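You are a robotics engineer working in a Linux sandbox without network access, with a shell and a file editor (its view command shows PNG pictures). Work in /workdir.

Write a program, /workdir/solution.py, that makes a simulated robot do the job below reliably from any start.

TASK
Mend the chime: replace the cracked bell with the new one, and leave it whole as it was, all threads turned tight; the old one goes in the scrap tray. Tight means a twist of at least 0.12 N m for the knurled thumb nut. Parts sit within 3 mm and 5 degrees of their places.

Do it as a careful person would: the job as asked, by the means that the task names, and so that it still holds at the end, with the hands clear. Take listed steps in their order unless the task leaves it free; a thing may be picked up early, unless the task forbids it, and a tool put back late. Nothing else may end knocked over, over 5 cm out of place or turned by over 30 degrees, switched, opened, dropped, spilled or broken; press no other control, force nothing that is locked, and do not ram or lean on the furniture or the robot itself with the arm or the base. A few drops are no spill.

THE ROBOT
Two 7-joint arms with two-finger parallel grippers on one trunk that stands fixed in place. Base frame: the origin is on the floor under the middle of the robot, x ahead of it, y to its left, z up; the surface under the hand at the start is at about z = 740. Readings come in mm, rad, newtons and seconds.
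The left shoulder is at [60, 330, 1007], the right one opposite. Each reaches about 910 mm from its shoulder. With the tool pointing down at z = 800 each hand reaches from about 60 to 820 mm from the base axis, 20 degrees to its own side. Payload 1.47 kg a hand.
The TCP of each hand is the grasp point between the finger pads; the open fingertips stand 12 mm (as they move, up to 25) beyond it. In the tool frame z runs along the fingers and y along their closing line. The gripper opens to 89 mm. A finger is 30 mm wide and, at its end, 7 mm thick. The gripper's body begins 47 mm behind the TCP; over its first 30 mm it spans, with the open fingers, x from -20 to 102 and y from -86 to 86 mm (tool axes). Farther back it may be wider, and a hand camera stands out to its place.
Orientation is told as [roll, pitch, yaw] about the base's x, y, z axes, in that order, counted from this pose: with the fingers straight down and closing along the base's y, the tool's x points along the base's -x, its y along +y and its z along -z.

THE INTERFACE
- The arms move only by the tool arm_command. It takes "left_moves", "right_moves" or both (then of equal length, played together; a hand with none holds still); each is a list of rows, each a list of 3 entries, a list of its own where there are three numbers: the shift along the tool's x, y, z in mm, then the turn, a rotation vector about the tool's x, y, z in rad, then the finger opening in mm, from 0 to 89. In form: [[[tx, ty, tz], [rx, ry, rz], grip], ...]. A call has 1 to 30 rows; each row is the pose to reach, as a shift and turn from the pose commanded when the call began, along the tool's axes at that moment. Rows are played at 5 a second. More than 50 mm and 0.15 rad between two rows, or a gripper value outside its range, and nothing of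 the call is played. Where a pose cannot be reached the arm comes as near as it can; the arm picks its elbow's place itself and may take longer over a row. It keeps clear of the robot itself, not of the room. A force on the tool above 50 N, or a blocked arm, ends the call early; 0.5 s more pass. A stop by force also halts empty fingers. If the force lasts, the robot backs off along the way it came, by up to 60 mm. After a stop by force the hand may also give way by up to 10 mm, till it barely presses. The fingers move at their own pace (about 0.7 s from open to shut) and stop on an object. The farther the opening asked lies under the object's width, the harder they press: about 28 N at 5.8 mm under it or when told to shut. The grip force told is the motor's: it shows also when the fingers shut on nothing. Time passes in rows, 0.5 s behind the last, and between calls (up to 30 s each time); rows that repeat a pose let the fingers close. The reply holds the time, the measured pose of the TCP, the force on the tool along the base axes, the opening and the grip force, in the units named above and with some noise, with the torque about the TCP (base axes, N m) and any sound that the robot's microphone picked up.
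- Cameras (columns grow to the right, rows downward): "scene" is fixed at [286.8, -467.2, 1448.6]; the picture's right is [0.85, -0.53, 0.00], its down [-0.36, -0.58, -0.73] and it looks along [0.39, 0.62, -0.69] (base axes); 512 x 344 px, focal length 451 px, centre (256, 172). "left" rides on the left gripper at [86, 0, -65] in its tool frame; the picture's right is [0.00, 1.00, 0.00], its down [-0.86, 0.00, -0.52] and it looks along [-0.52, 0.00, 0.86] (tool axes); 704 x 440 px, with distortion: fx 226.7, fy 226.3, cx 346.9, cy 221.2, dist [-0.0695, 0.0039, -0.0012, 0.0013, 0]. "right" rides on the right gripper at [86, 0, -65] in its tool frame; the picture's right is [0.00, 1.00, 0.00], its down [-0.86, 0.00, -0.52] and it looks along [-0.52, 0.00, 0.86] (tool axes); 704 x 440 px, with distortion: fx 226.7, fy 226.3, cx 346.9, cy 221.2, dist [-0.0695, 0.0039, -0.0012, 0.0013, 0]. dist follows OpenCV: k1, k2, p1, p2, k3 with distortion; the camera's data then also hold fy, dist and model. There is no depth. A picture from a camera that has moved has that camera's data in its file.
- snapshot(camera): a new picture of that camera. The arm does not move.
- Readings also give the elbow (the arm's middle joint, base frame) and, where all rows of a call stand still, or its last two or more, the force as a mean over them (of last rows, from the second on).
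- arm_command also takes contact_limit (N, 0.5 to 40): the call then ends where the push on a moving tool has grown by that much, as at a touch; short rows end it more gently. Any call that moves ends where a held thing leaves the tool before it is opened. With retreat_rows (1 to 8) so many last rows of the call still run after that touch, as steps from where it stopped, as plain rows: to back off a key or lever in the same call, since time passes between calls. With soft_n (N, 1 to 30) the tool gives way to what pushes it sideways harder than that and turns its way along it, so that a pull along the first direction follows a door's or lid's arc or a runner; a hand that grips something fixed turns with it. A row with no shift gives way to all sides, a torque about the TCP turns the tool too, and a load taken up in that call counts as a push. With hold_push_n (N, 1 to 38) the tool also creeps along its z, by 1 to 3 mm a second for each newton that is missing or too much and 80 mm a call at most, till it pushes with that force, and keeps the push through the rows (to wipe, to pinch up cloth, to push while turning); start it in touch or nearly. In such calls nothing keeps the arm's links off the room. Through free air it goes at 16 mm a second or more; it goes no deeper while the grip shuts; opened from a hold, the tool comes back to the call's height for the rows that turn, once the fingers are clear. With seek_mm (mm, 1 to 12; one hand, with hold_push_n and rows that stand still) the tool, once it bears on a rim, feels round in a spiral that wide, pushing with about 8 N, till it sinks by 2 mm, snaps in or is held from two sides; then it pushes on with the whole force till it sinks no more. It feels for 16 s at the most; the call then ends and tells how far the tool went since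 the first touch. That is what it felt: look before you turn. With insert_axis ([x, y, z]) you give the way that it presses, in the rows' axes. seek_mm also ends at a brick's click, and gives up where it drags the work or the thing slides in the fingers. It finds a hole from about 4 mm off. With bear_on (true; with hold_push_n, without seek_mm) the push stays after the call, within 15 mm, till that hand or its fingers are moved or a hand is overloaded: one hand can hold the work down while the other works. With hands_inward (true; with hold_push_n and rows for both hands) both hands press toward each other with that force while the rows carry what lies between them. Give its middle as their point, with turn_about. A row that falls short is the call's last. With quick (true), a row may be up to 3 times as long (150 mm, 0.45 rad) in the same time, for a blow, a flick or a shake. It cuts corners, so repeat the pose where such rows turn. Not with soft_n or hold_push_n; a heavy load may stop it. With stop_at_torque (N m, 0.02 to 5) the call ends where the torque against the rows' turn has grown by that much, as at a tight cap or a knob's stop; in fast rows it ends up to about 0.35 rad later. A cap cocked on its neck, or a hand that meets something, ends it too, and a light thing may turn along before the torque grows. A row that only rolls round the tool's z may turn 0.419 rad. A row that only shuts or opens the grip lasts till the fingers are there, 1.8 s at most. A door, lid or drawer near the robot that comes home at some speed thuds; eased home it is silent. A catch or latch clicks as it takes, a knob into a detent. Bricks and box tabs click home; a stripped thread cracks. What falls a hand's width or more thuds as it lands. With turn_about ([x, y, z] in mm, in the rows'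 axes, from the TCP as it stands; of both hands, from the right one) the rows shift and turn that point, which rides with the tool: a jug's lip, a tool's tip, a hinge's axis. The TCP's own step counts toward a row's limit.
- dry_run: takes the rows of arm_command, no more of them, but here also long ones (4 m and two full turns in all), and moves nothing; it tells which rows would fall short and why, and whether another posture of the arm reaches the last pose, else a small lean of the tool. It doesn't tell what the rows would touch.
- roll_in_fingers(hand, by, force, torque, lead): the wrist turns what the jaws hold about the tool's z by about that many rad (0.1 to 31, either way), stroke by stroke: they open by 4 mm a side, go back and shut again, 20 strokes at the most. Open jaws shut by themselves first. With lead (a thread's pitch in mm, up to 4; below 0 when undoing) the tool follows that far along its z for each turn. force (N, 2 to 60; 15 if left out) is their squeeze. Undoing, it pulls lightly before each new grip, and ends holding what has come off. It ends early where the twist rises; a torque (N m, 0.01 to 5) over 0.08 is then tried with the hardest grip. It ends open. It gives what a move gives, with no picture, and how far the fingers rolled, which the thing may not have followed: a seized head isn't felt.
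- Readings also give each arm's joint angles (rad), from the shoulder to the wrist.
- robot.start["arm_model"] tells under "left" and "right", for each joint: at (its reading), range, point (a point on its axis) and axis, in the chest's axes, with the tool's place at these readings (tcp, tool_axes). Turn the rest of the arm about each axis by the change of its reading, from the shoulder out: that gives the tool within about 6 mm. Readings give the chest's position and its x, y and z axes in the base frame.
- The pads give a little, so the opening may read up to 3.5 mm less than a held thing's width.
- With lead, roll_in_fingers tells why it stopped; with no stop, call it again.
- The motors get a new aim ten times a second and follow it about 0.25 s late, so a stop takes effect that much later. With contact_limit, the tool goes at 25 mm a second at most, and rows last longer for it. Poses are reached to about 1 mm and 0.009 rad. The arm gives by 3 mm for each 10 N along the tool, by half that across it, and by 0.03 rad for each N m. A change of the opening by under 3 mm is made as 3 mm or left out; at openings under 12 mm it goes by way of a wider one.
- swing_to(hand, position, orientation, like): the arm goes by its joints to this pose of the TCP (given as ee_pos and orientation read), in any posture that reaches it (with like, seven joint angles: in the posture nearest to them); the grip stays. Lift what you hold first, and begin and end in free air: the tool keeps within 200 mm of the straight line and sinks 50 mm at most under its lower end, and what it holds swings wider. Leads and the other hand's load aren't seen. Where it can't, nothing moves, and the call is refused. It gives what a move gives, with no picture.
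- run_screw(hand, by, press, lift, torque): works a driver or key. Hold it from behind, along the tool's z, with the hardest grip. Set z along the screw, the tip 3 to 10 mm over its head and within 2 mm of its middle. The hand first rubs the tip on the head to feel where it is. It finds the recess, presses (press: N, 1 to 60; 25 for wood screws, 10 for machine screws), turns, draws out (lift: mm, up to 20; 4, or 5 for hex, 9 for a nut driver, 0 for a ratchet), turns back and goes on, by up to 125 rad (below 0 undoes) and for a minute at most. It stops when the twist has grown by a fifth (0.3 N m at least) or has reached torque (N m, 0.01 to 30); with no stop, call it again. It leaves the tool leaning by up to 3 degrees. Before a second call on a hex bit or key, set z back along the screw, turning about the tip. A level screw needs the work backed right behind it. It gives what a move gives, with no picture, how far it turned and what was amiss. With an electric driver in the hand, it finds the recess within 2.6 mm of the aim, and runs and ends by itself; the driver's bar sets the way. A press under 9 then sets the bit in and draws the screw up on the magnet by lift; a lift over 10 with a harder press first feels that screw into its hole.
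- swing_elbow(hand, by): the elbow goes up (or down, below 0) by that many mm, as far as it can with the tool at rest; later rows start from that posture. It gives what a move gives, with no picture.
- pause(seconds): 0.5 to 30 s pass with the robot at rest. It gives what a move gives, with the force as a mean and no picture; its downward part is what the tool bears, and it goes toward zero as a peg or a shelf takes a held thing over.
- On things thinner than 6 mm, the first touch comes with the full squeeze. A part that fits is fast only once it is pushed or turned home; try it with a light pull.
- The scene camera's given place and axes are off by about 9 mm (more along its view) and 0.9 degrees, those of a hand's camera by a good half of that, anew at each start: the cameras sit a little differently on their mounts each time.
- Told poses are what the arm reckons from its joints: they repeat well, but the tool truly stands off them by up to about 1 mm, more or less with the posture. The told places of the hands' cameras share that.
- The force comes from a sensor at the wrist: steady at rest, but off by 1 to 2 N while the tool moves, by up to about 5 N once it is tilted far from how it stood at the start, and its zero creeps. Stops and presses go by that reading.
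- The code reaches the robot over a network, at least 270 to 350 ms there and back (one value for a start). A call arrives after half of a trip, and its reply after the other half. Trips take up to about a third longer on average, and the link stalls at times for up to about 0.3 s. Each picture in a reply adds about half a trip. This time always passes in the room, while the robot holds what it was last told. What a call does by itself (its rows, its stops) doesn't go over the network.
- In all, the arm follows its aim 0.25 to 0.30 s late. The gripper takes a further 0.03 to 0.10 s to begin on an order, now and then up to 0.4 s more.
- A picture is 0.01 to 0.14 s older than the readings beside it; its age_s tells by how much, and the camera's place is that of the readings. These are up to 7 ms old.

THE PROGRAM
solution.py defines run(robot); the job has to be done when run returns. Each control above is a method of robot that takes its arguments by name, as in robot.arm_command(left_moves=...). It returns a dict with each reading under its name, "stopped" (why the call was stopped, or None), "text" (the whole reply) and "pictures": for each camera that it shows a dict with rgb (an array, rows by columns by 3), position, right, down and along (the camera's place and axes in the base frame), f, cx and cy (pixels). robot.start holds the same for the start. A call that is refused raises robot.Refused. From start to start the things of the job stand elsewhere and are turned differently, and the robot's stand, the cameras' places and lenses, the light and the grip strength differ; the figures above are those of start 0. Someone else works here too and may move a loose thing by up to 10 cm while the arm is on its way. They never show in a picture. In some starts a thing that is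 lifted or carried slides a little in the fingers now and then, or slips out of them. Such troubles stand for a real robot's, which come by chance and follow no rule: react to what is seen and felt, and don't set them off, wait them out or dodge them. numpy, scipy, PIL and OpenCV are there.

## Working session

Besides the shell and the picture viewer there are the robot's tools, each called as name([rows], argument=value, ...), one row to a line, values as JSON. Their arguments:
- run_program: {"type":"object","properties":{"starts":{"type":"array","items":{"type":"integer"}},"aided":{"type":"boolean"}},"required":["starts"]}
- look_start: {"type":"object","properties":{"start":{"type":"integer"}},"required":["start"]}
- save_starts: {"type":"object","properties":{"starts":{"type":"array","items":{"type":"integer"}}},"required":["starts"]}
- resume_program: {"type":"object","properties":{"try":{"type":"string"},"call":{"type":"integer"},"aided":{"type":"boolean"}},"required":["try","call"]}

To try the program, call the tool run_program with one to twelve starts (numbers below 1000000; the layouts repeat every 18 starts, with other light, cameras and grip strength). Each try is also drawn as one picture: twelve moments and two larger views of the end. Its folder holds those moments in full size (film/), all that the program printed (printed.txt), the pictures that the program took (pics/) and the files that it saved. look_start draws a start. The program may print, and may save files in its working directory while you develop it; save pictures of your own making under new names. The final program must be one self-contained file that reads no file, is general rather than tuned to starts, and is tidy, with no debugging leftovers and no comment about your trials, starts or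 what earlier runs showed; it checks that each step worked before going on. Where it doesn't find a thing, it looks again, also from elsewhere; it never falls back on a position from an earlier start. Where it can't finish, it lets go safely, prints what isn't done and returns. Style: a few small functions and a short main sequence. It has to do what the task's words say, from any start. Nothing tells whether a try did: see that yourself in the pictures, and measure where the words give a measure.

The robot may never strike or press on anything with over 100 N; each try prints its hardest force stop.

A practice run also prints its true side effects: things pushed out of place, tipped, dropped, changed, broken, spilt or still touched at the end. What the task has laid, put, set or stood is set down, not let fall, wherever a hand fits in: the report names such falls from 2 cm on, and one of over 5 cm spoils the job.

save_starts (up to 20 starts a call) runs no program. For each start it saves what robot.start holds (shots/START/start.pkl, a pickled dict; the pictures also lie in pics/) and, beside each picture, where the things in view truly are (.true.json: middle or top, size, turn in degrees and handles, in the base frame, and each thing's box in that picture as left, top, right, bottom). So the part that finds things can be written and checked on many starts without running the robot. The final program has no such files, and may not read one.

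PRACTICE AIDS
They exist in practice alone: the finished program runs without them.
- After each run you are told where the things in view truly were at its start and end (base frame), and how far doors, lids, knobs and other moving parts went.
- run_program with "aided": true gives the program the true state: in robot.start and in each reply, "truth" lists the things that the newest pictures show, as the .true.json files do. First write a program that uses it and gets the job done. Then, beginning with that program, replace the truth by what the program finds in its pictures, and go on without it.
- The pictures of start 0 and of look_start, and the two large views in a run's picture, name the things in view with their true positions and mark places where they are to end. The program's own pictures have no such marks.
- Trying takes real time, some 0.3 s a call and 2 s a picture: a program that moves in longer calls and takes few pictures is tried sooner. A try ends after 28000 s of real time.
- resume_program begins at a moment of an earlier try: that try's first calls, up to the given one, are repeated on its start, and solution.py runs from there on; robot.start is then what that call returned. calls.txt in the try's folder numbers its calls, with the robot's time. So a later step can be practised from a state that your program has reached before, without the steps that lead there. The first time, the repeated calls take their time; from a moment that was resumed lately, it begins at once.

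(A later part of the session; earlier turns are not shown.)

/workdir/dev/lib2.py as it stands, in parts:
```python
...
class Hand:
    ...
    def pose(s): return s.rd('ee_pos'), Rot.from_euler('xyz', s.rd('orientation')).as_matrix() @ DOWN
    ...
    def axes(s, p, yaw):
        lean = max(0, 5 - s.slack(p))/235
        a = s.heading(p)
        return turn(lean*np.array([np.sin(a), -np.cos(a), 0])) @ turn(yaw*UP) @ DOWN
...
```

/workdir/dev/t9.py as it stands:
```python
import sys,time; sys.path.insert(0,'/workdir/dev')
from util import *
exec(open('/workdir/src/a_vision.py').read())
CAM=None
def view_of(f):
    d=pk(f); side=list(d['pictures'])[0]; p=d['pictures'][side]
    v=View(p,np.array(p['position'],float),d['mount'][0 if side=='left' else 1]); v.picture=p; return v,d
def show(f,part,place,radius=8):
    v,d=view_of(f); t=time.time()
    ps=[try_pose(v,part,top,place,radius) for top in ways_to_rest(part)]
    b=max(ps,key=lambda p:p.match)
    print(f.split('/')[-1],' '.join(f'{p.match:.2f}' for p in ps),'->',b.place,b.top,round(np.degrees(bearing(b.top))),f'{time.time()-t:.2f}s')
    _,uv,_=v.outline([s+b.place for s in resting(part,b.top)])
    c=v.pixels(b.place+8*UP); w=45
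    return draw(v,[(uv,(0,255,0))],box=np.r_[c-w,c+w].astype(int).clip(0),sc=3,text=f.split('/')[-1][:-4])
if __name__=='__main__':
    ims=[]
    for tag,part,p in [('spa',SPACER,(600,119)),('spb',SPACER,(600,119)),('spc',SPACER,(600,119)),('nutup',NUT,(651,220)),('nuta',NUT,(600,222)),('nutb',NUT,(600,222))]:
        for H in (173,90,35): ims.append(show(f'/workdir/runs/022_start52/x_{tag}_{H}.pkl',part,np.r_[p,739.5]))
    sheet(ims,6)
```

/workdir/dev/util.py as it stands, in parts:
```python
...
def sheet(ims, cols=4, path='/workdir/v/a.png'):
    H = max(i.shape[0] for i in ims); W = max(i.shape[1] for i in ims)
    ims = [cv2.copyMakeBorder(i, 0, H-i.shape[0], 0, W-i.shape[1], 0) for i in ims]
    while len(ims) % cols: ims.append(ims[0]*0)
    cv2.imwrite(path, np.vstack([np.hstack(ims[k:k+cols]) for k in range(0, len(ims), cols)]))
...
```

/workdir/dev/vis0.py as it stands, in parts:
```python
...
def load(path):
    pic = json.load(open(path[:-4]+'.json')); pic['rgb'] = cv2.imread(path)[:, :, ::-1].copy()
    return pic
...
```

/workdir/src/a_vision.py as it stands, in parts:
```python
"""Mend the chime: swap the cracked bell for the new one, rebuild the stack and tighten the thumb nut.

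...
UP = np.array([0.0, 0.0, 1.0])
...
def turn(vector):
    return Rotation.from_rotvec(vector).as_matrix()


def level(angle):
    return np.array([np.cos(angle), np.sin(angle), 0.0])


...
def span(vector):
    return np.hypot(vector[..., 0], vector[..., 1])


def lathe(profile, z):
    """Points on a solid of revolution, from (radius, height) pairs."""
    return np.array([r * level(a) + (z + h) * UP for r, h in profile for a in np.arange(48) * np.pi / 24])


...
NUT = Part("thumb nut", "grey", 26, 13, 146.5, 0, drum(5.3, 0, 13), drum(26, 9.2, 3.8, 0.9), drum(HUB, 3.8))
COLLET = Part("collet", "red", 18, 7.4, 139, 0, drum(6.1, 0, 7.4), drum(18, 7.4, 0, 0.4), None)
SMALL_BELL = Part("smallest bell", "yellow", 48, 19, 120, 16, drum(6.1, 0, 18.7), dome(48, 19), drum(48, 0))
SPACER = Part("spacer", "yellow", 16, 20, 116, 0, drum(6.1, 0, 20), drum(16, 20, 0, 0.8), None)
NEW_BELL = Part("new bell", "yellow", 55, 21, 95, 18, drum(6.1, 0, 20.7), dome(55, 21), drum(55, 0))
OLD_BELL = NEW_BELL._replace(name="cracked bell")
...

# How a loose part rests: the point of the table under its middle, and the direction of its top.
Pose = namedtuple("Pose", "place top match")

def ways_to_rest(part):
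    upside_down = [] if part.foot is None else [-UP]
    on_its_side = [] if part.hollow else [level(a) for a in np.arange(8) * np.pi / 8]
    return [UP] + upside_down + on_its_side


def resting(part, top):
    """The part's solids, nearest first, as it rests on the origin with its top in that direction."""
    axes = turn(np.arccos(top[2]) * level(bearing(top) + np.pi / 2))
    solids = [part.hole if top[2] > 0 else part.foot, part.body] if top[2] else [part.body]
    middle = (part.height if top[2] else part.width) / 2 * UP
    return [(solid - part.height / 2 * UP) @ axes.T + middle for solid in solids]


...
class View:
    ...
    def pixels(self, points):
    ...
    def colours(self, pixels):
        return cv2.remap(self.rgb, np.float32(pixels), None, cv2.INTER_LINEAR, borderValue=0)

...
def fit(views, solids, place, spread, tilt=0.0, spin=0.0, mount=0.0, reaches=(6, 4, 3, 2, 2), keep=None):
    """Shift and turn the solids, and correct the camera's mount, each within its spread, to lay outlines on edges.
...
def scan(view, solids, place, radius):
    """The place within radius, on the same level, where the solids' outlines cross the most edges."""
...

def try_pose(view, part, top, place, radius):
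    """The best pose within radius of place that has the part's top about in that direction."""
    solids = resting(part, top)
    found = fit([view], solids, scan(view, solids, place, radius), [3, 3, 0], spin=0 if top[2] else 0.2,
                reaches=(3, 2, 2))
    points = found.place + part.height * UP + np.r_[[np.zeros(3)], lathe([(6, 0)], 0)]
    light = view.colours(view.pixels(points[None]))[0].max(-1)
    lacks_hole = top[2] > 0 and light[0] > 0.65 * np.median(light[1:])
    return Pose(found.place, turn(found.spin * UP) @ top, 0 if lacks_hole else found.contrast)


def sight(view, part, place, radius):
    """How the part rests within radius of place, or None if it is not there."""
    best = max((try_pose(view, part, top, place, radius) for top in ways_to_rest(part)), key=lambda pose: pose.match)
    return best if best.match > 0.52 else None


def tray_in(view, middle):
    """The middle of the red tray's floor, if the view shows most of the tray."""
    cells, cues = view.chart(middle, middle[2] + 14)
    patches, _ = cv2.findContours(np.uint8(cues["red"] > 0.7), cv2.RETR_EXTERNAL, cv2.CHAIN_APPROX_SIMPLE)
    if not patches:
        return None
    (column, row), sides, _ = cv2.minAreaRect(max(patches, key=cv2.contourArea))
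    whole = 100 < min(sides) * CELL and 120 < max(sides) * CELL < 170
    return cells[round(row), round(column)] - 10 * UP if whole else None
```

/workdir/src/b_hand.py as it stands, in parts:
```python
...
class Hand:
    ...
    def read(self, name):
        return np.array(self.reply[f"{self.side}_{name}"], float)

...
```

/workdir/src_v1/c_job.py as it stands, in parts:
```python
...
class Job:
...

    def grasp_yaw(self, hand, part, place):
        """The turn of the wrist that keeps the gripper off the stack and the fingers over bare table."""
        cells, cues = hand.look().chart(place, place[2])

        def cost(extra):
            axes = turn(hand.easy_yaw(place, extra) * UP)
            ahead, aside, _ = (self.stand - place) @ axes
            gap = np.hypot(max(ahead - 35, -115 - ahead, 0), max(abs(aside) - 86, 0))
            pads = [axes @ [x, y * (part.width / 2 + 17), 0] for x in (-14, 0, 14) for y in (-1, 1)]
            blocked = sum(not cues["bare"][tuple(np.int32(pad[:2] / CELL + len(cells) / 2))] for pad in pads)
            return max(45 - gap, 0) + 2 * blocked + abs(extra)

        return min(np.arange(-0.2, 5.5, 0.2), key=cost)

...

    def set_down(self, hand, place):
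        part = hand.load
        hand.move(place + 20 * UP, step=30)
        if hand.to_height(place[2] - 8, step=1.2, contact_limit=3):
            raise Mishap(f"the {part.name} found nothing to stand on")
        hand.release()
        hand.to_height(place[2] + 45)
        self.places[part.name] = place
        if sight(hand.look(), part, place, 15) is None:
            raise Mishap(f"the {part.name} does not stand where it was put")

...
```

```bash
cd /workdir && cat > dev/t10.py <<'E'
import sys; sys.path.insert(0,'/workdir/dev')
from t9 import *
from multiprocessing import Pool
NAMES={'new bell':NEW_BELL,'smallest':SMALL_BELL,'collet':COLLET,'thumb nut':NUT,'spacer':SPACER}
def job(f):
    out=[]
    try: v,d=view_of(f)
    except Exception as e: return out
    if 'truth' not in d or not np.any(v.mount): return out
    cam=v.told[0]; rng=np.random.default_rng(len(f)+int(cam[0]))
    things=[t for t in d['truth'] if 'centre' in t]
    tcp=np.array(d['reading'][list(d['pictures'])[0]+'_ee_pos'])
    for t in things:
        for k,part in NAMES.items():
            if k in t['name'] and t['centre'][2]<756 and span(np.array(t['centre'])-tcp)<(20 if tcp[2]<880 else 160):
                place=np.r_[np.array(t['centre'][:2])+rng.uniform(-3,3,2),739.5]
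                ps=[try_pose(v,part,top,place,8) for top in ways_to_rest(part)]
                up=ps[0].match; fl=ps[1].match if part.foot is not None else 0; ly=max([p.match for p in ps if not p.top[2]]+[0])
                b=max(ps,key=lambda p:p.match)
                e=place+60*level(rng.uniform(0,6.3)); neg=-1
                if all(span(np.array(q['centre'])-e)>75 for q in things if q is not t) and span(e-place)>50 and part.width<30:
                    neg=max(try_pose(v,part,top,e,8).match for top in ways_to_rest(part))
                out.append((f,part.name,t['tilt'],tcp[2]-25-739.5,up,fl,ly,float(span(b.place-np.array(t['centre']))),neg,span(np.array(t['centre'])-tcp)))
    return out
if __name__=='__main__':
    fs=[f for pat in sys.argv[1:] for f in sorted(glob.glob(f'/workdir/runs/{pat}/s[0-9]*.pkl')) if any(k in f for k in ('search','pick_up','grasp_yaw','set_down','descend','look_at'))]
    res=sum(Pool(2).map(job,fs),[]); pickle.dump(res,open('/workdir/v/t10.pkl','wb'))
    for name in [p.name for p in NAMES.values()]:
        for tilt in (0,90,180):
            for lo,hi in ((-10,20),(20,60),(60,120),(120,200),(200,400)):
                r=[x for x in res if x[1]==name and abs(x[2]-tilt)<30 and lo<x[3]<=hi]
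                if not r: continue
                a=np.array([x[4:9] for x in r]); k={0:0,180:1,90:2}[tilt]; o=np.delete(a[:,:3],k,1).max(1)
                print(f'{name:14s} tilt {tilt:3d} h {lo:4d} n {len(r):3d} true min/med {a[:,k].min():.2f} {np.median(a[:,k]):.2f} other med/max {np.median(o):.2f} {o.max():.2f} margin min {np.min(a[:,k]-o):.2f} wrong {np.sum(a[:,k]<=o)} err max {a[:,3].max():.1f} neg max {a[:,4].max():.2f}')
E
time python dev/t10.py '016_*' '014_*' '015_*'
```

```text
new bell       tilt   0 h  -10 n  17 true min/med 0.39 0.65 other med/max 0.22 0.29 margin min 0.12 wrong 0 err max 4.6 neg max -1.00
new bell       tilt   0 h   20 n  29 true min/med 0.00 0.66 other med/max 0.24 0.48 margin min -0.48 wrong 6 err max 4.2 neg max -1.00
new bell       tilt   0 h   60 n  23 true min/med 0.45 0.65 other med/max 0.31 0.52 margin min -0.05 wrong 3 err max 6.4 neg max -1.00
new bell       tilt   0 h  120 n  33 true min/med 0.62 0.90 other med/max 0.56 0.70 margin min -0.05 wrong 2 err max 4.0 neg max -1.00
new bell       tilt 180 h   60 n   7 true min/med 0.73 0.79 other med/max 0.00 0.00 margin min 0.73 wrong 0 err max 1.5 neg max -1.00
new bell       tilt 180 h  120 n  14 true min/med 1.00 1.00 other med/max 0.00 0.00 margin min 1.00 wrong 0 err max 1.6 neg max -1.00
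new bell       tilt 180 h  200 n   7 true min/med 0.98 1.00 other med/max 0.84 0.87 margin min 0.13 wrong 0 err max 1.7 neg max -1.00
smallest bell  tilt   0 h  -10 n  13 true min/med 0.63 0.68 other med/max 0.21 0.30 margin min 0.35 wrong 0 err max 1.6 neg max -1.00
smallest bell  tilt   0 h   20 n  25 true min/med 0.65 0.77 other med/max 0.24 0.37 margin min 0.40 wrong 0 err max 1.8 neg max -1.00
smallest bell  tilt   0 h   60 n  13 true min/med 0.73 0.85 other med/max 0.34 0.47 margin min 0.33 wrong 0 err max 1.6 neg max -1.00
smallest bell  tilt   0 h  120 n  55 true min/med 0.51 0.91 other med/max 0.63 0.78 margin min 0.08 wrong 0 err max 2.2 neg max -1.00
smallest bell  tilt   0 h  200 n  14 true min/med 0.70 0.86 other med/max 0.55 0.73 margin min 0.11 wrong 0 err max 2.0 neg max -1.00
collet         tilt   0 h  -10 n  13 true min/med 0.44 0.57 other med/max 0.32 0.46 margin min 0.16 wrong 0 err max 1.9 neg max 0.45
collet         tilt   0 h   20 n  26 true min/med 0.79 0.94 other med/max 0.58 0.70 margin min 0.22 wrong 0 err max 2.0 neg max 0.55
collet         tilt   0 h   60 n  13 true min/med 0.94 0.99 other med/max 0.75 0.83 margin min 0.17 wrong 0 err max 2.0 neg max 0.63
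collet         tilt   0 h  120 n  78 true min/med 0.88 0.99 other med/max 0.80 1.00 margin min -0.12 wrong 3 err max 4.3 neg max 0.42
collet         tilt   0 h  200 n  14 true min/med 0.95 0.99 other med/max 0.80 0.99 margin min -0.02 wrong 1 err max 2.4 neg max 0.39
thumb nut      tilt   0 h  -10 n  10 true min/med 0.60 0.74 other med/max 0.41 0.50 margin min 0.19 wrong 0 err max 1.8 neg max 0.39
thumb nut      tilt   0 h   20 n  22 true min/med 0.48 0.61 other med/max 0.46 0.57 margin min -0.00 wrong 1 err max 4.8 neg max 0.52
thumb nut      tilt   0 h   60 n  10 true min/med 0.62 0.70 other med/max 0.47 0.54 margin min 0.14 wrong 0 err max 1.6 neg max 0.27
thumb nut      tilt   0 h  120 n 100 true min/med 0.00 0.78 other med/max 0.55 0.81 margin min -0.43 wrong 9 err max 7.9 neg max 0.27
thumb nut      tilt   0 h  200 n  14 true min/med 0.79 0.81 other med/max 0.54 0.59 margin min 0.20 wrong 0 err max 1.7 neg max 0.24
spacer         tilt   0 h  -10 n  10 true min/med 0.75 0.85 other med/max 0.46 0.51 margin min 0.34 wrong 0 err max 1.5 neg max 0.30
spacer         tilt   0 h   20 n  22 true min/med 0.71 0.82 other med/max 0.57 0.73 margin min 0.14 wrong 0 err max 1.8 neg max 0.35
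spacer         tilt   0 h   60 n  10 true min/med 0.79 0.82 other med/max 0.53 0.61 margin min 0.25 wrong 0 err max 1.5 neg max 0.28
spacer         tilt   0 h  120 n  21 true min/med 0.83 0.89 other med/max 0.60 0.78 margin min 0.13 wrong 0 err max 1.6 neg max 0.13
spacer         tilt   0 h  200 n  14 true min/med 0.85 0.88 other med/max 0.54 0.59 margin min 0.28 wrong 0 err max 2.3 neg max 0.01
real	0m30.076s
user	0m53.978s
sys	0m2.973s
```

```bash
cd /workdir && cat > dev/t11.py <<'E'
import sys; sys.path.insert(0,'/workdir/dev')
from t10 import *
res=pickle.load(open('/workdir/v/t10.pkl','rb')); ims=[]; seen=set()
for x in res:
    k={0:0,180:1,90:2}[int(round(x[2]/90)*90)]; a=np.array(x[4:7])
    if a[k]-np.delete(a,k).max()<float(sys.argv[1]):
        key=(x[0].split('/')[-2],x[1],int(x[3]/30))
        if key in seen: continue
        seen.add(key)
        part=[p for p in NAMES.values() if p.name==x[1]][0]; v,d=view_of(x[0])
        tcp=np.array(d['reading'][list(d['pictures'])[0]+'_ee_pos'])
        t=min([t for t in d['truth'] if x[1] in t['name'] and t['centre'][2]<756],key=lambda t:span(np.array(t['centre'])-tcp))
        print(x[0].split('/')[-2],x[1],round(x[3]),a,round(x[9]),end=' ')
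        ims.append(show(x[0],part,np.r_[t['centre'][:2],739.5]))
sheet(ims[:24],6)
E
python dev/t11.py 0.05
```

```text
016_start44 thumb nut 172 [0.38 0.39 0.4 ] 160 s025_search.pkl 0.41 0.41 0.36 0.43 0.35 0.34 0.28 0.31 0.29 0.26 -> [601.83 120.8  739.5 ] [0.95 0.31 0.  ] 18 0.11s
016_start44 collet 170 [0.9  0.   0.89] 53 s046_search.pkl 0.93 0.94 0.90 0.89 0.46 0.75 0.67 0.69 0.79 -> [599.22 179.17 739.5 ] [1.   0.01 0.  ] 0 0.07s
016_start48 thumb nut 171 [0.   0.18 0.42] 159 s025_search.pkl 0.00 0.20 0.38 0.47 0.34 0.28 0.22 0.27 0.20 0.26 -> [556.48 176.48 739.5 ] [0.95 0.31 0.  ] 18 0.11s
016_start48 collet 174 [0.88 0.   1.  ] 122 s045_search.pkl 0.85 0.65 0.90 1.00 0.75 0.70 0.66 0.54 0.76 -> [547.   227.12 739.5 ] [0.73 0.69 0.  ] 43 0.06s
016_start49 collet 171 [0.93 0.   0.9 ] 111 s018_grasp_yaw.pkl 0.93 0.75 0.95 0.85 0.90 0.75 0.59 0.67 0.61 -> [529.1  335.77 739.5 ] [0.91 0.41 0.  ] 24 0.07s
016_start49 thumb nut 171 [0.34 0.35 0.62] 160 s037_search.pkl 0.32 0.35 0.40 0.57 0.48 0.32 0.23 0.25 0.30 0.27 -> [555.6  174.21 739.5 ] [0.95 0.32 0.  ] 19 0.11s
016_start50 thumb nut 45 [0.51 0.33 0.52] 1 s010_set_down.pkl 0.52 0.37 0.52 0.44 0.36 0.29 0.28 0.23 0.27 0.41 -> [546.27 169.41 739.5 ] [1. 0. 0.] 0 0.12s
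016_start50 thumb nut 171 [0.33 0.37 0.54] 157 s032_search.pkl 0.33 0.37 0.48 0.35 0.38 0.22 0.30 0.22 0.27 0.30 -> [554.98 174.33 739.5 ] [1.   0.05 0.  ] 3 0.11s
016_start50 collet 171 [1. 0. 1.] 125 s053_grasp_yaw.pkl 1.00 0.85 0.90 0.95 0.84 0.75 0.53 0.60 0.64 -> [548.62 230.19 739.5 ] [0. 0. 1.] 0 0.06s
016_start51 thumb nut 46 [0.62 0.41 0.57] 0 s010_set_down.pkl 0.62 0.42 0.58 0.56 0.32 0.36 0.26 0.33 0.36 0.51 -> [550.89 169.39 739.5 ] [0. 0. 1.] 0 0.12s
016_start51 thumb nut 171 [0.46 0.38 0.5 ] 159 s025_search.pkl 0.46 0.40 0.49 0.49 0.37 0.39 0.32 0.31 0.19 0.28 -> [553.45 170.   739.5 ] [0.94 0.34 0.  ] 20 0.11s
016_start52 thumb nut 171 [0.1  0.09 0.26] 155 s032_search.pkl 0.09 0.08 0.14 0.26 0.13 0.09 0.10 0.13 0.10 0.11 -> [653.8  225.71 739.5 ] [0.91 0.42 0.  ] 25 0.12s
016_start52 collet 257 [0.95 0.   0.97] 133 s061_search.pkl 1.00 0.55 0.75 0.80 0.92 0.88 0.55 0.69 0.59 -> [647.96 280.61 739.5 ] [0. 0. 1.] 0 0.07s
016_start53 thumb nut 170 [0.   0.22 0.43] 160 s025_search.pkl 0.00 0.23 0.34 0.39 0.40 0.23 0.24 0.26 0.27 0.25 -> [557.4  173.86 739.5 ] [0.77 0.63 0.  ] 39 0.12s
016_start53 collet 172 [0.93 0.   0.9 ] 52 s046_search.pkl 0.98 0.90 0.65 0.80 0.69 0.68 0.61 0.78 0.75 -> [549.69 229.11 739.5 ] [0. 0. 1.] 0 0.06s
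016_start54 thumb nut 46 [0.52 0.38 0.48] 1 s010_set_down.pkl 0.53 0.39 0.50 0.37 0.36 0.21 0.23 0.29 0.30 0.40 -> [547.96 168.15 739.5 ] [0. 0. 1.] 0 0.11s
016_start54 collet 173 [0.97 0.   0.94] 53 s037_grasp_yaw.pkl 0.97 0.93 0.99 0.78 0.66 0.66 0.54 0.64 0.75 -> [547.3 230.3 739.5] [0.94 0.33 0.  ] 19 0.06s
014_start19 thumb nut 170 [0.8  0.48 0.76] 141 s039_grasp_yaw.pkl 0.78 0.52 0.41 0.76 0.69 0.61 0.52 0.47 0.50 0.55 -> [568.52  81.43 739.5 ] [0. 0. 1.] 0 0.08s
014_start39 collet 170 [0.88 0.   0.84] 111 s036_search.pkl 0.88 0.74 0.65 0.64 0.63 0.75 0.80 0.65 0.80 -> [524.14  23.97 739.5 ] [0. 0. 1.] 0 0.07s
014_start39 thumb nut 170 [0.73 0.48 0.77] 77 s036_search.pkl 0.70 0.43 0.65 0.32 0.47 0.46 0.40 0.35 0.58 0.69 -> [567.7   78.59 739.5 ] [0. 0. 1.] 0 0.09s
014_start44 new bell 170 [0.73 0.7  0.  ] 1 s032_grasp_yaw.pkl 0.66 0.72 -> [ 633.62 -199.09  739.5 ] [ 0.  0. -1.] 0 0.04s
014_start44 new bell 87 [0.45 0.5  0.  ] 1 s033_pick_up.pkl 0.45 0.50 -> [ 637.97 -199.24  739.5 ] [ 0.  0. -1.] 0 0.05s
014_start44 new bell 32 [0.   0.45 0.  ] 6 s034_pick_up.pkl 0.00 0.43 -> [ 641.96 -199.53  739.5 ] [ 0.  0. -1.] 0 0.06s
014_start46 thumb nut 173 [0.75 0.47 0.74] 75 s048_grasp_yaw.pkl 0.77 0.47 0.65 0.26 0.52 0.33 0.61 0.39 0.57 0.78 -> [567.81  79.29 739.5 ] [-0.94  0.35  0.  ] 159 0.08s
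```

View /workdir/v/a.png

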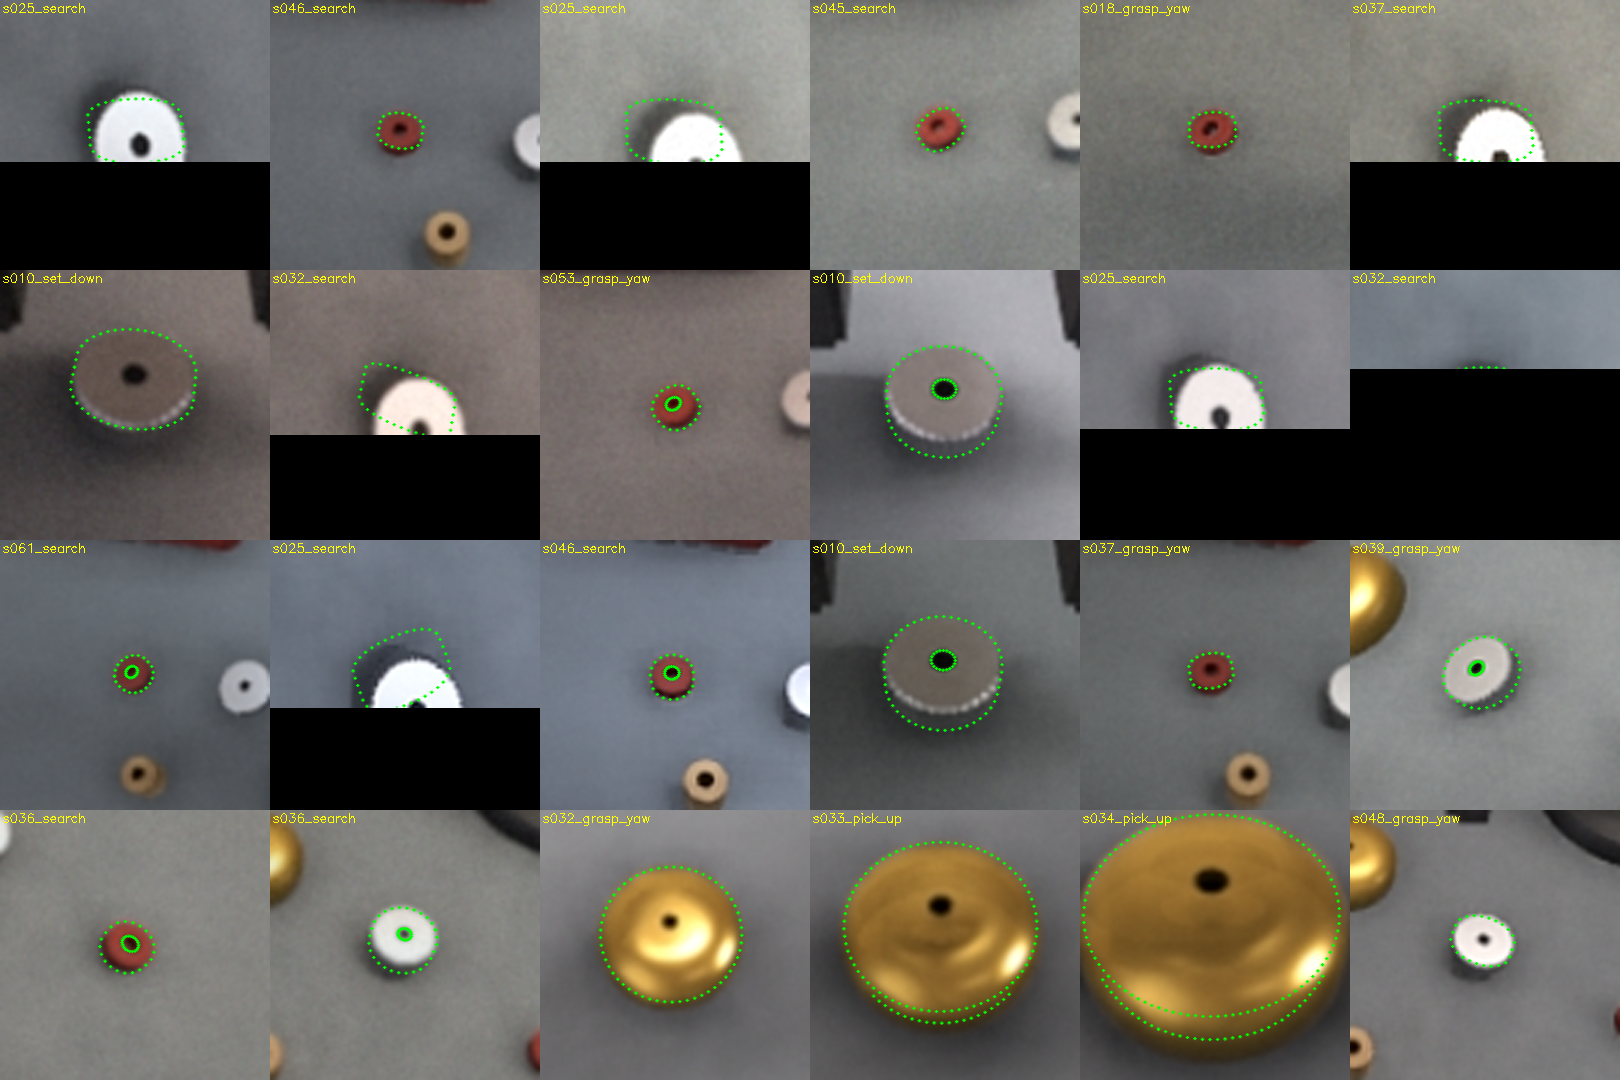

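```bash
cd /workdir && cat > dev/kin.py <<'E'
import pickle,numpy as np
from scipy.spatial.transform import Rotation as R
from scipy.optimize import least_squares
np.set_printoptions(precision=2,suppress=True,linewidth=170)
S=pickle.load(open('/workdir/shots/0/start.pkl','rb')); M=S['arm_model']; C=np.array(S['chest position'])
def fk(side,q):
    m=M[side]; T=np.eye(4); pts=[]
    for k in range(7):
        a=np.array(m['axis'][k],float); a/=np.linalg.norm(a); p=np.array(m['point'][k],float)
        pts.append(T[:3,:3]@p+T[:3,3]+C)
        r=R.from_rotvec(a*(q[k]-m['at'][k])).as_matrix(); A=np.eye(4); A[:3,:3]=r; A[:3,3]=p-r@p; T=T@A
    ax=T[:3,:3]@np.array(m['tool_axes'],float).T*[-1,1,-1]
    return T[:3,:3]@np.array(m['tcp'],float)+T[:3,3]+C, ax, np.array(pts)
def ik(side,tcp,axes,q0,w3=3):
    def f(q):
        p,a,_=fk(side,q); return np.r_[p-tcp,300*R.from_matrix(a@axes.T).as_rotvec(),w3*(q[2]-q0[2])]
    o=least_squares(f,q0); return o.x,np.abs(o.fun[:6]).max()
if __name__=='__main__':
    print(fk('left',np.array(M['left']['at']))[:2])
    for d in (480,520,560,600,640,700,760):
        for lam in (1.05,1.15):
            ax=(R.from_rotvec([0,-lam,0])*R.from_rotvec([0,0,np.pi])).as_matrix()
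            tcp=np.array([60+d,330,748])+25*ax[:,2]
            q,e=ik('left',tcp,ax,np.array([0,0.9,0,2.3,0,-1.2,0])); print(d,lam,q,round(e,1),fk('left',q)[2][3])
E
python dev/kin.py
```

```text
(array([ 334. ,  203.7, 1158.7]), array([[ 1.,  0.,  0.],
       [-0.,  1., -0.],
       [-0.,  0.,  1.]]))
480 1.05 [-0.    0.83  0.    2.66 -0.   -1.4   0.  ] 0.0 [ 312.07  329.92 1165.45]
480 1.15 [-0.    0.95  0.    2.61 -0.   -1.57  0.  ] 0.0 [ 329.25  329.92 1134.03]
520 1.05 [-0.    0.82  0.    2.55 -0.   -1.28  0.  ] 0.0 [ 310.18  329.92 1168.42]
520 1.15 [-0.    0.93 -0.    2.51 -0.   -1.45  0.  ] 0.0 [ 326.44  329.92 1139.83]
560 1.05 [-0.    0.83 -0.    2.44 -0.   -1.17  0.  ] 0.0 [ 311.29  329.92 1166.69]
560 1.15 [-0.    0.93  0.    2.39 -0.   -1.33  0.  ] 0.0 [ 326.13  329.92 1140.47]
600 1.05 [-0.    0.85 -0.    2.31 -0.   -1.07  0.  ] 0.0 [ 314.77  329.92 1161.08]
600 1.15 [-0.    0.94  0.    2.27 -0.   -1.22  0.  ] 0.0 [ 327.94  329.92 1136.78]
640 1.05 [-0.    0.89  0.    2.17 -0.   -0.97  0.  ] 0.0 [ 320.05  329.92 1151.98]
640 1.15 [-0.    0.97  0.    2.14 -0.   -1.12  0.  ] 0.0 [ 331.47  329.92 1129.23]
700 1.05 [-0.    0.96  0.    1.94 -0.   -0.81  0.  ] 0.0 [ 330.27  329.92 1131.86]
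700 1.15 [-0.    1.04 -0.    1.91 -0.   -0.96  0.  ] 0.0 [ 338.99  329.91 1110.88]
760 1.05 [-0.    1.07  0.    1.68 -0.   -0.65  0.  ] 0.0 [ 341.86  329.92 1102.78]
760 1.15 [-0.    1.14 -0.    1.65 -0.   -0.79  0.  ] 0.0 [ 347.81  329.92 1083.01]
```

```bash
cd /workdir && python - <<'E'
p='src/a_vision.py'; s=open(p).read()
a=s.index('def try_pose('); b=s.index('def tray_in')
s=s[:a]+'''def try_pose(view, part, top, place, radius):
    """The best pose within radius of place with the top about in that direction; lying flat, it must show its hole."""
    solids = resting(part, top)
    found = fit([view], solids, scan(view, solids, place, radius), [3, 3, 0], spin=0 if top[2] else 0.2,
                reaches=(3, 2, 2))
    if not top[2]:
        return Pose(found.place, turn(found.spin * UP) @ top, found.contrast)
    hole = found.place + (part.height - part.hollow * (top[2] < 0)) * UP
    light = view.colours(view.pixels(np.r_[[hole], hole + lathe([(6, 0)], 0)][None]))[0].max(-1)
    return Pose(found.place, top, (found.contrast + 0.2) * (light[0] < 0.65 * np.median(light[1:])))


def sight(view, part, place, radius):
    """The likeliest way in which the part rests within radius of place."""
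    return max((try_pose(view, part, top, place, radius) for top in ways_to_rest(part)), key=lambda pose: pose.score)


'''+s[b:]
s=s.replace('Pose = namedtuple("Pose", "place top match")','Pose = namedtuple("Pose", "place top score")')
s=s.replace('# How a loose part rests: the point of the table under its middle, and the direction of its top.','# How a loose part rests: the point of the table under its middle, the direction of its top, and how well that shows.')
open(p,'w').write(s)
E
sed -i 's/p\.match/p.score/g; s/ps\[0\]\.match/ps[0].score/; s/ps\[1\]\.match/ps[1].score/; s/,8)\.match/,8).score/' dev/t9.py dev/t10.py; python dev/t10.py '016_*' '015_*'; python dev/t9.py | cut -c1-120
```

```text
new bell       tilt   0 h  -10 n  12 true min/med 0.65 0.86 other med/max 0.00 0.00 margin min 0.65 wrong 0 err max 2.2 neg max -1.00
new bell       tilt   0 h   20 n  16 true min/med 0.77 0.90 other med/max 0.00 0.00 margin min 0.77 wrong 0 err max 2.2 neg max -1.00
new bell       tilt   0 h   60 n  12 true min/med 0.79 0.91 other med/max 0.00 0.00 margin min 0.79 wrong 0 err max 2.1 neg max -1.00
new bell       tilt   0 h  120 n  19 true min/med 0.94 1.10 other med/max 0.00 0.00 margin min 0.94 wrong 0 err max 2.3 neg max -1.00
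new bell       tilt 180 h   60 n   7 true min/med 0.93 0.99 other med/max 0.00 0.00 margin min 0.93 wrong 0 err max 1.5 neg max -1.00
new bell       tilt 180 h  120 n  14 true min/med 1.20 1.20 other med/max 0.00 0.00 margin min 1.20 wrong 0 err max 1.6 neg max -1.00
new bell       tilt 180 h  200 n   7 true min/med 1.18 1.20 other med/max 1.04 1.07 margin min 0.13 wrong 0 err max 1.7 neg max -1.00
smallest bell  tilt   0 h  -10 n  10 true min/med 0.83 0.90 other med/max 0.00 0.00 margin min 0.83 wrong 0 err max 1.6 neg max -1.00
smallest bell  tilt   0 h   20 n  18 true min/med 0.85 0.96 other med/max 0.00 0.00 margin min 0.85 wrong 0 err max 1.8 neg max -1.00
smallest bell  tilt   0 h   60 n  10 true min/med 0.93 1.05 other med/max 0.00 0.00 margin min 0.93 wrong 0 err max 1.6 neg max -1.00
smallest bell  tilt   0 h  120 n  39 true min/med 0.99 1.13 other med/max 0.00 0.00 margin min 0.99 wrong 0 err max 2.2 neg max -1.00
smallest bell  tilt   0 h  200 n   8 true min/med 0.90 1.06 other med/max 0.00 0.00 margin min 0.90 wrong 0 err max 2.0 neg max -1.00
collet         tilt   0 h  -10 n   9 true min/med 0.64 0.75 other med/max 0.31 0.46 margin min 0.36 wrong 0 err max 1.3 neg max 0.37
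collet         tilt   0 h   20 n  17 true min/med 0.99 1.11 other med/max 0.56 0.66 margin min 0.42 wrong 0 err max 1.2 neg max 0.55
collet         tilt   0 h   60 n   9 true min/med 1.14 1.18 other med/max 0.65 0.80 margin min 0.40 wrong 0 err max 1.2 neg max 0.15
collet         tilt   0 h  120 n  56 true min/med 1.08 1.19 other med/max 0.84 1.00 margin min 0.08 wrong 0 err max 1.7 neg max 0.42
collet         tilt   0 h  200 n   8 true min/med 1.15 1.20 other med/max 0.88 0.99 margin min 0.18 wrong 0 err max 1.3 neg max 0.39
thumb nut      tilt   0 h  -10 n   7 true min/med 0.80 0.94 other med/max 0.39 0.43 margin min 0.39 wrong 0 err max 1.2 neg max 0.39
thumb nut      tilt   0 h   20 n  15 true min/med 0.71 0.79 other med/max 0.46 0.57 margin min 0.20 wrong 0 err max 1.1 neg max 0.52
thumb nut      tilt   0 h   60 n   7 true min/med 0.82 0.90 other med/max 0.46 0.54 margin min 0.37 wrong 0 err max 1.3 neg max 0.27
thumb nut      tilt   0 h  120 n  72 true min/med 0.00 0.98 other med/max 0.54 0.76 margin min -0.43 wrong 5 err max 7.9 neg max 0.27
thumb nut      tilt   0 h  200 n   8 true min/med 0.99 0.99 other med/max 0.55 0.59 margin min 0.40 wrong 0 err max 1.7 neg max 0.01
spacer         tilt   0 h  -10 n   7 true min/med 0.98 1.03 other med/max 0.45 0.51 margin min 0.54 wrong 0 err max 1.3 neg max 0.01
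spacer         tilt   0 h   20 n  15 true min/med 0.96 1.03 other med/max 0.59 0.73 margin min 0.34 wrong 0 err max 1.5 neg max 0.23
spacer         tilt   0 h   60 n   7 true min/med 0.99 1.00 other med/max 0.53 0.61 margin min 0.45 wrong 0 err max 1.4 neg max 0.13
spacer         tilt   0 h  120 n  15 true min/med 1.03 1.09 other med/max 0.59 0.78 margin min 0.33 wrong 0 err max 1.6 neg max 0.13
spacer         tilt   0 h  200 n   8 true min/med 1.05 1.08 other med/max 0.55 0.58 margin min 0.48 wrong 0 err max 2.3 neg max 0.00
x_spa_173.pkl 0.00 0.77 0.55 0.45 0.52 0.27 0.30 0.46 0.62 -> [598.3  118.89 739.5 ] [ 0.99 -0.13  0.  ] -8 0.06s
x_spa_90.pkl 0.00 0.37 0.37 0.37 0.33 0.33 0.27 0.36 0.73 -> [598.97 119.   739.5 ] [-0.96  0.29  0.  ] 163 0.07s
x_spa_35.pkl 0.00 0.39 0.34 0.35 0.33 0.25 0.25 0.34 0.72 -> [598.64 119.18 739.5 ] [-0.96  0.26  0.  ] 165 0.09s
x_spb_173.pkl 0.00 0.43 0.50 0.35 0.49 0.25 0.40 0.41 0.58 -> [599.39 121.13 739.5 ] [-0.92  0.39  0.  ] 157 0.06s
x_spb_90.pkl 0.00 0.77 0.32 0.30 0.43 0.32 0.25 0.46 0.60 -> [598.83 119.88 739.5 ] [ 0.97 -0.26  0.  ] -15 0.07s
x_spb_35.pkl 0.00 0.66 0.29 0.30 0.31 0.32 0.24 0.32 0.69 -> [598.36 120.01 739.5 ] [-0.96  0.28  0.  ] 164 0.08s
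x_spc_173.pkl 0.00 0.56 0.33 0.34 0.34 0.44 0.30 0.36 0.46 -> [597.07 119.78 739.5 ] [ 1.   -0.06  0.  ] -4 0.06s
x_spc_90.pkl 0.00 0.55 0.34 0.29 0.44 0.48 0.36 0.40 0.59 -> [597.14 120.46 739.5 ] [-0.97  0.26  0.  ] 165 0.07s
x_spc_35.pkl 0.00 0.70 0.33 0.31 0.37 0.35 0.31 0.27 0.77 -> [598.37 119.89 739.5 ] [-0.96  0.28  0.  ] 164 0.09s
x_nutup_173.pkl 1.00 0.00 0.41 0.31 0.33 0.38 0.36 0.46 0.52 0.39 -> [649.89 219.85 739.5 ] [0. 0. 1.] 0 0.07s
x_nutup_90.pkl 0.83 0.00 0.44 0.33 0.39 0.29 0.39 0.33 0.32 0.37 -> [650.17 219.73 739.5 ] [0. 0. 1.] 0 0.09s
x_nutup_35.pkl 0.90 0.00 0.45 0.44 0.42 0.33 0.25 0.25 0.33 0.40 -> [650.44 220.06 739.5 ] [0. 0. 1.] 0 0.10s
x_nuta_173.pkl 0.00 0.00 0.63 0.49 0.55 0.42 0.50 0.38 0.35 0.47 -> [594.41 222.43 739.5 ] [ 0.98 -0.2   0.  ] -11 0.07s
x_nuta_90.pkl 0.00 0.00 0.39 0.42 0.44 0.38 0.45 0.43 0.36 0.40 -> [593.51 216.72 739.5 ] [0.04 1.   0.  ] 87 0.09s
x_nuta_35.pkl 0.00 0.00 0.49 0.26 0.28 0.26 0.20 0.24 0.29 0.39 -> [595.34 222.39 739.5 ] [ 0.98 -0.18  0.  ] -10 0.11s
x_nutb_173.pkl 0.00 0.00 0.50 0.42 0.40 0.39 0.40 0.48 0.53 0.42 -> [598.52 221.53 739.5 ] [-0.74  0.67  0.  ] 138 0.08s
x_nutb_90.pkl 0.00 0.00 0.59 0.35 0.39 0.41 0.40 0.31 0.35 0.34 -> [593.78 224.54 739.5 ] [ 0.99 -0.12  0.  ] -7 0.10s
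x_nutb_35.pkl 0.00 0.00 0.62 0.26 0.34 0.29 0.27 0.38 0.37 0.47 -> [593.61 223.41 739.5 ] [ 0.99 -0.11  0.  ] -7 0.10s
```

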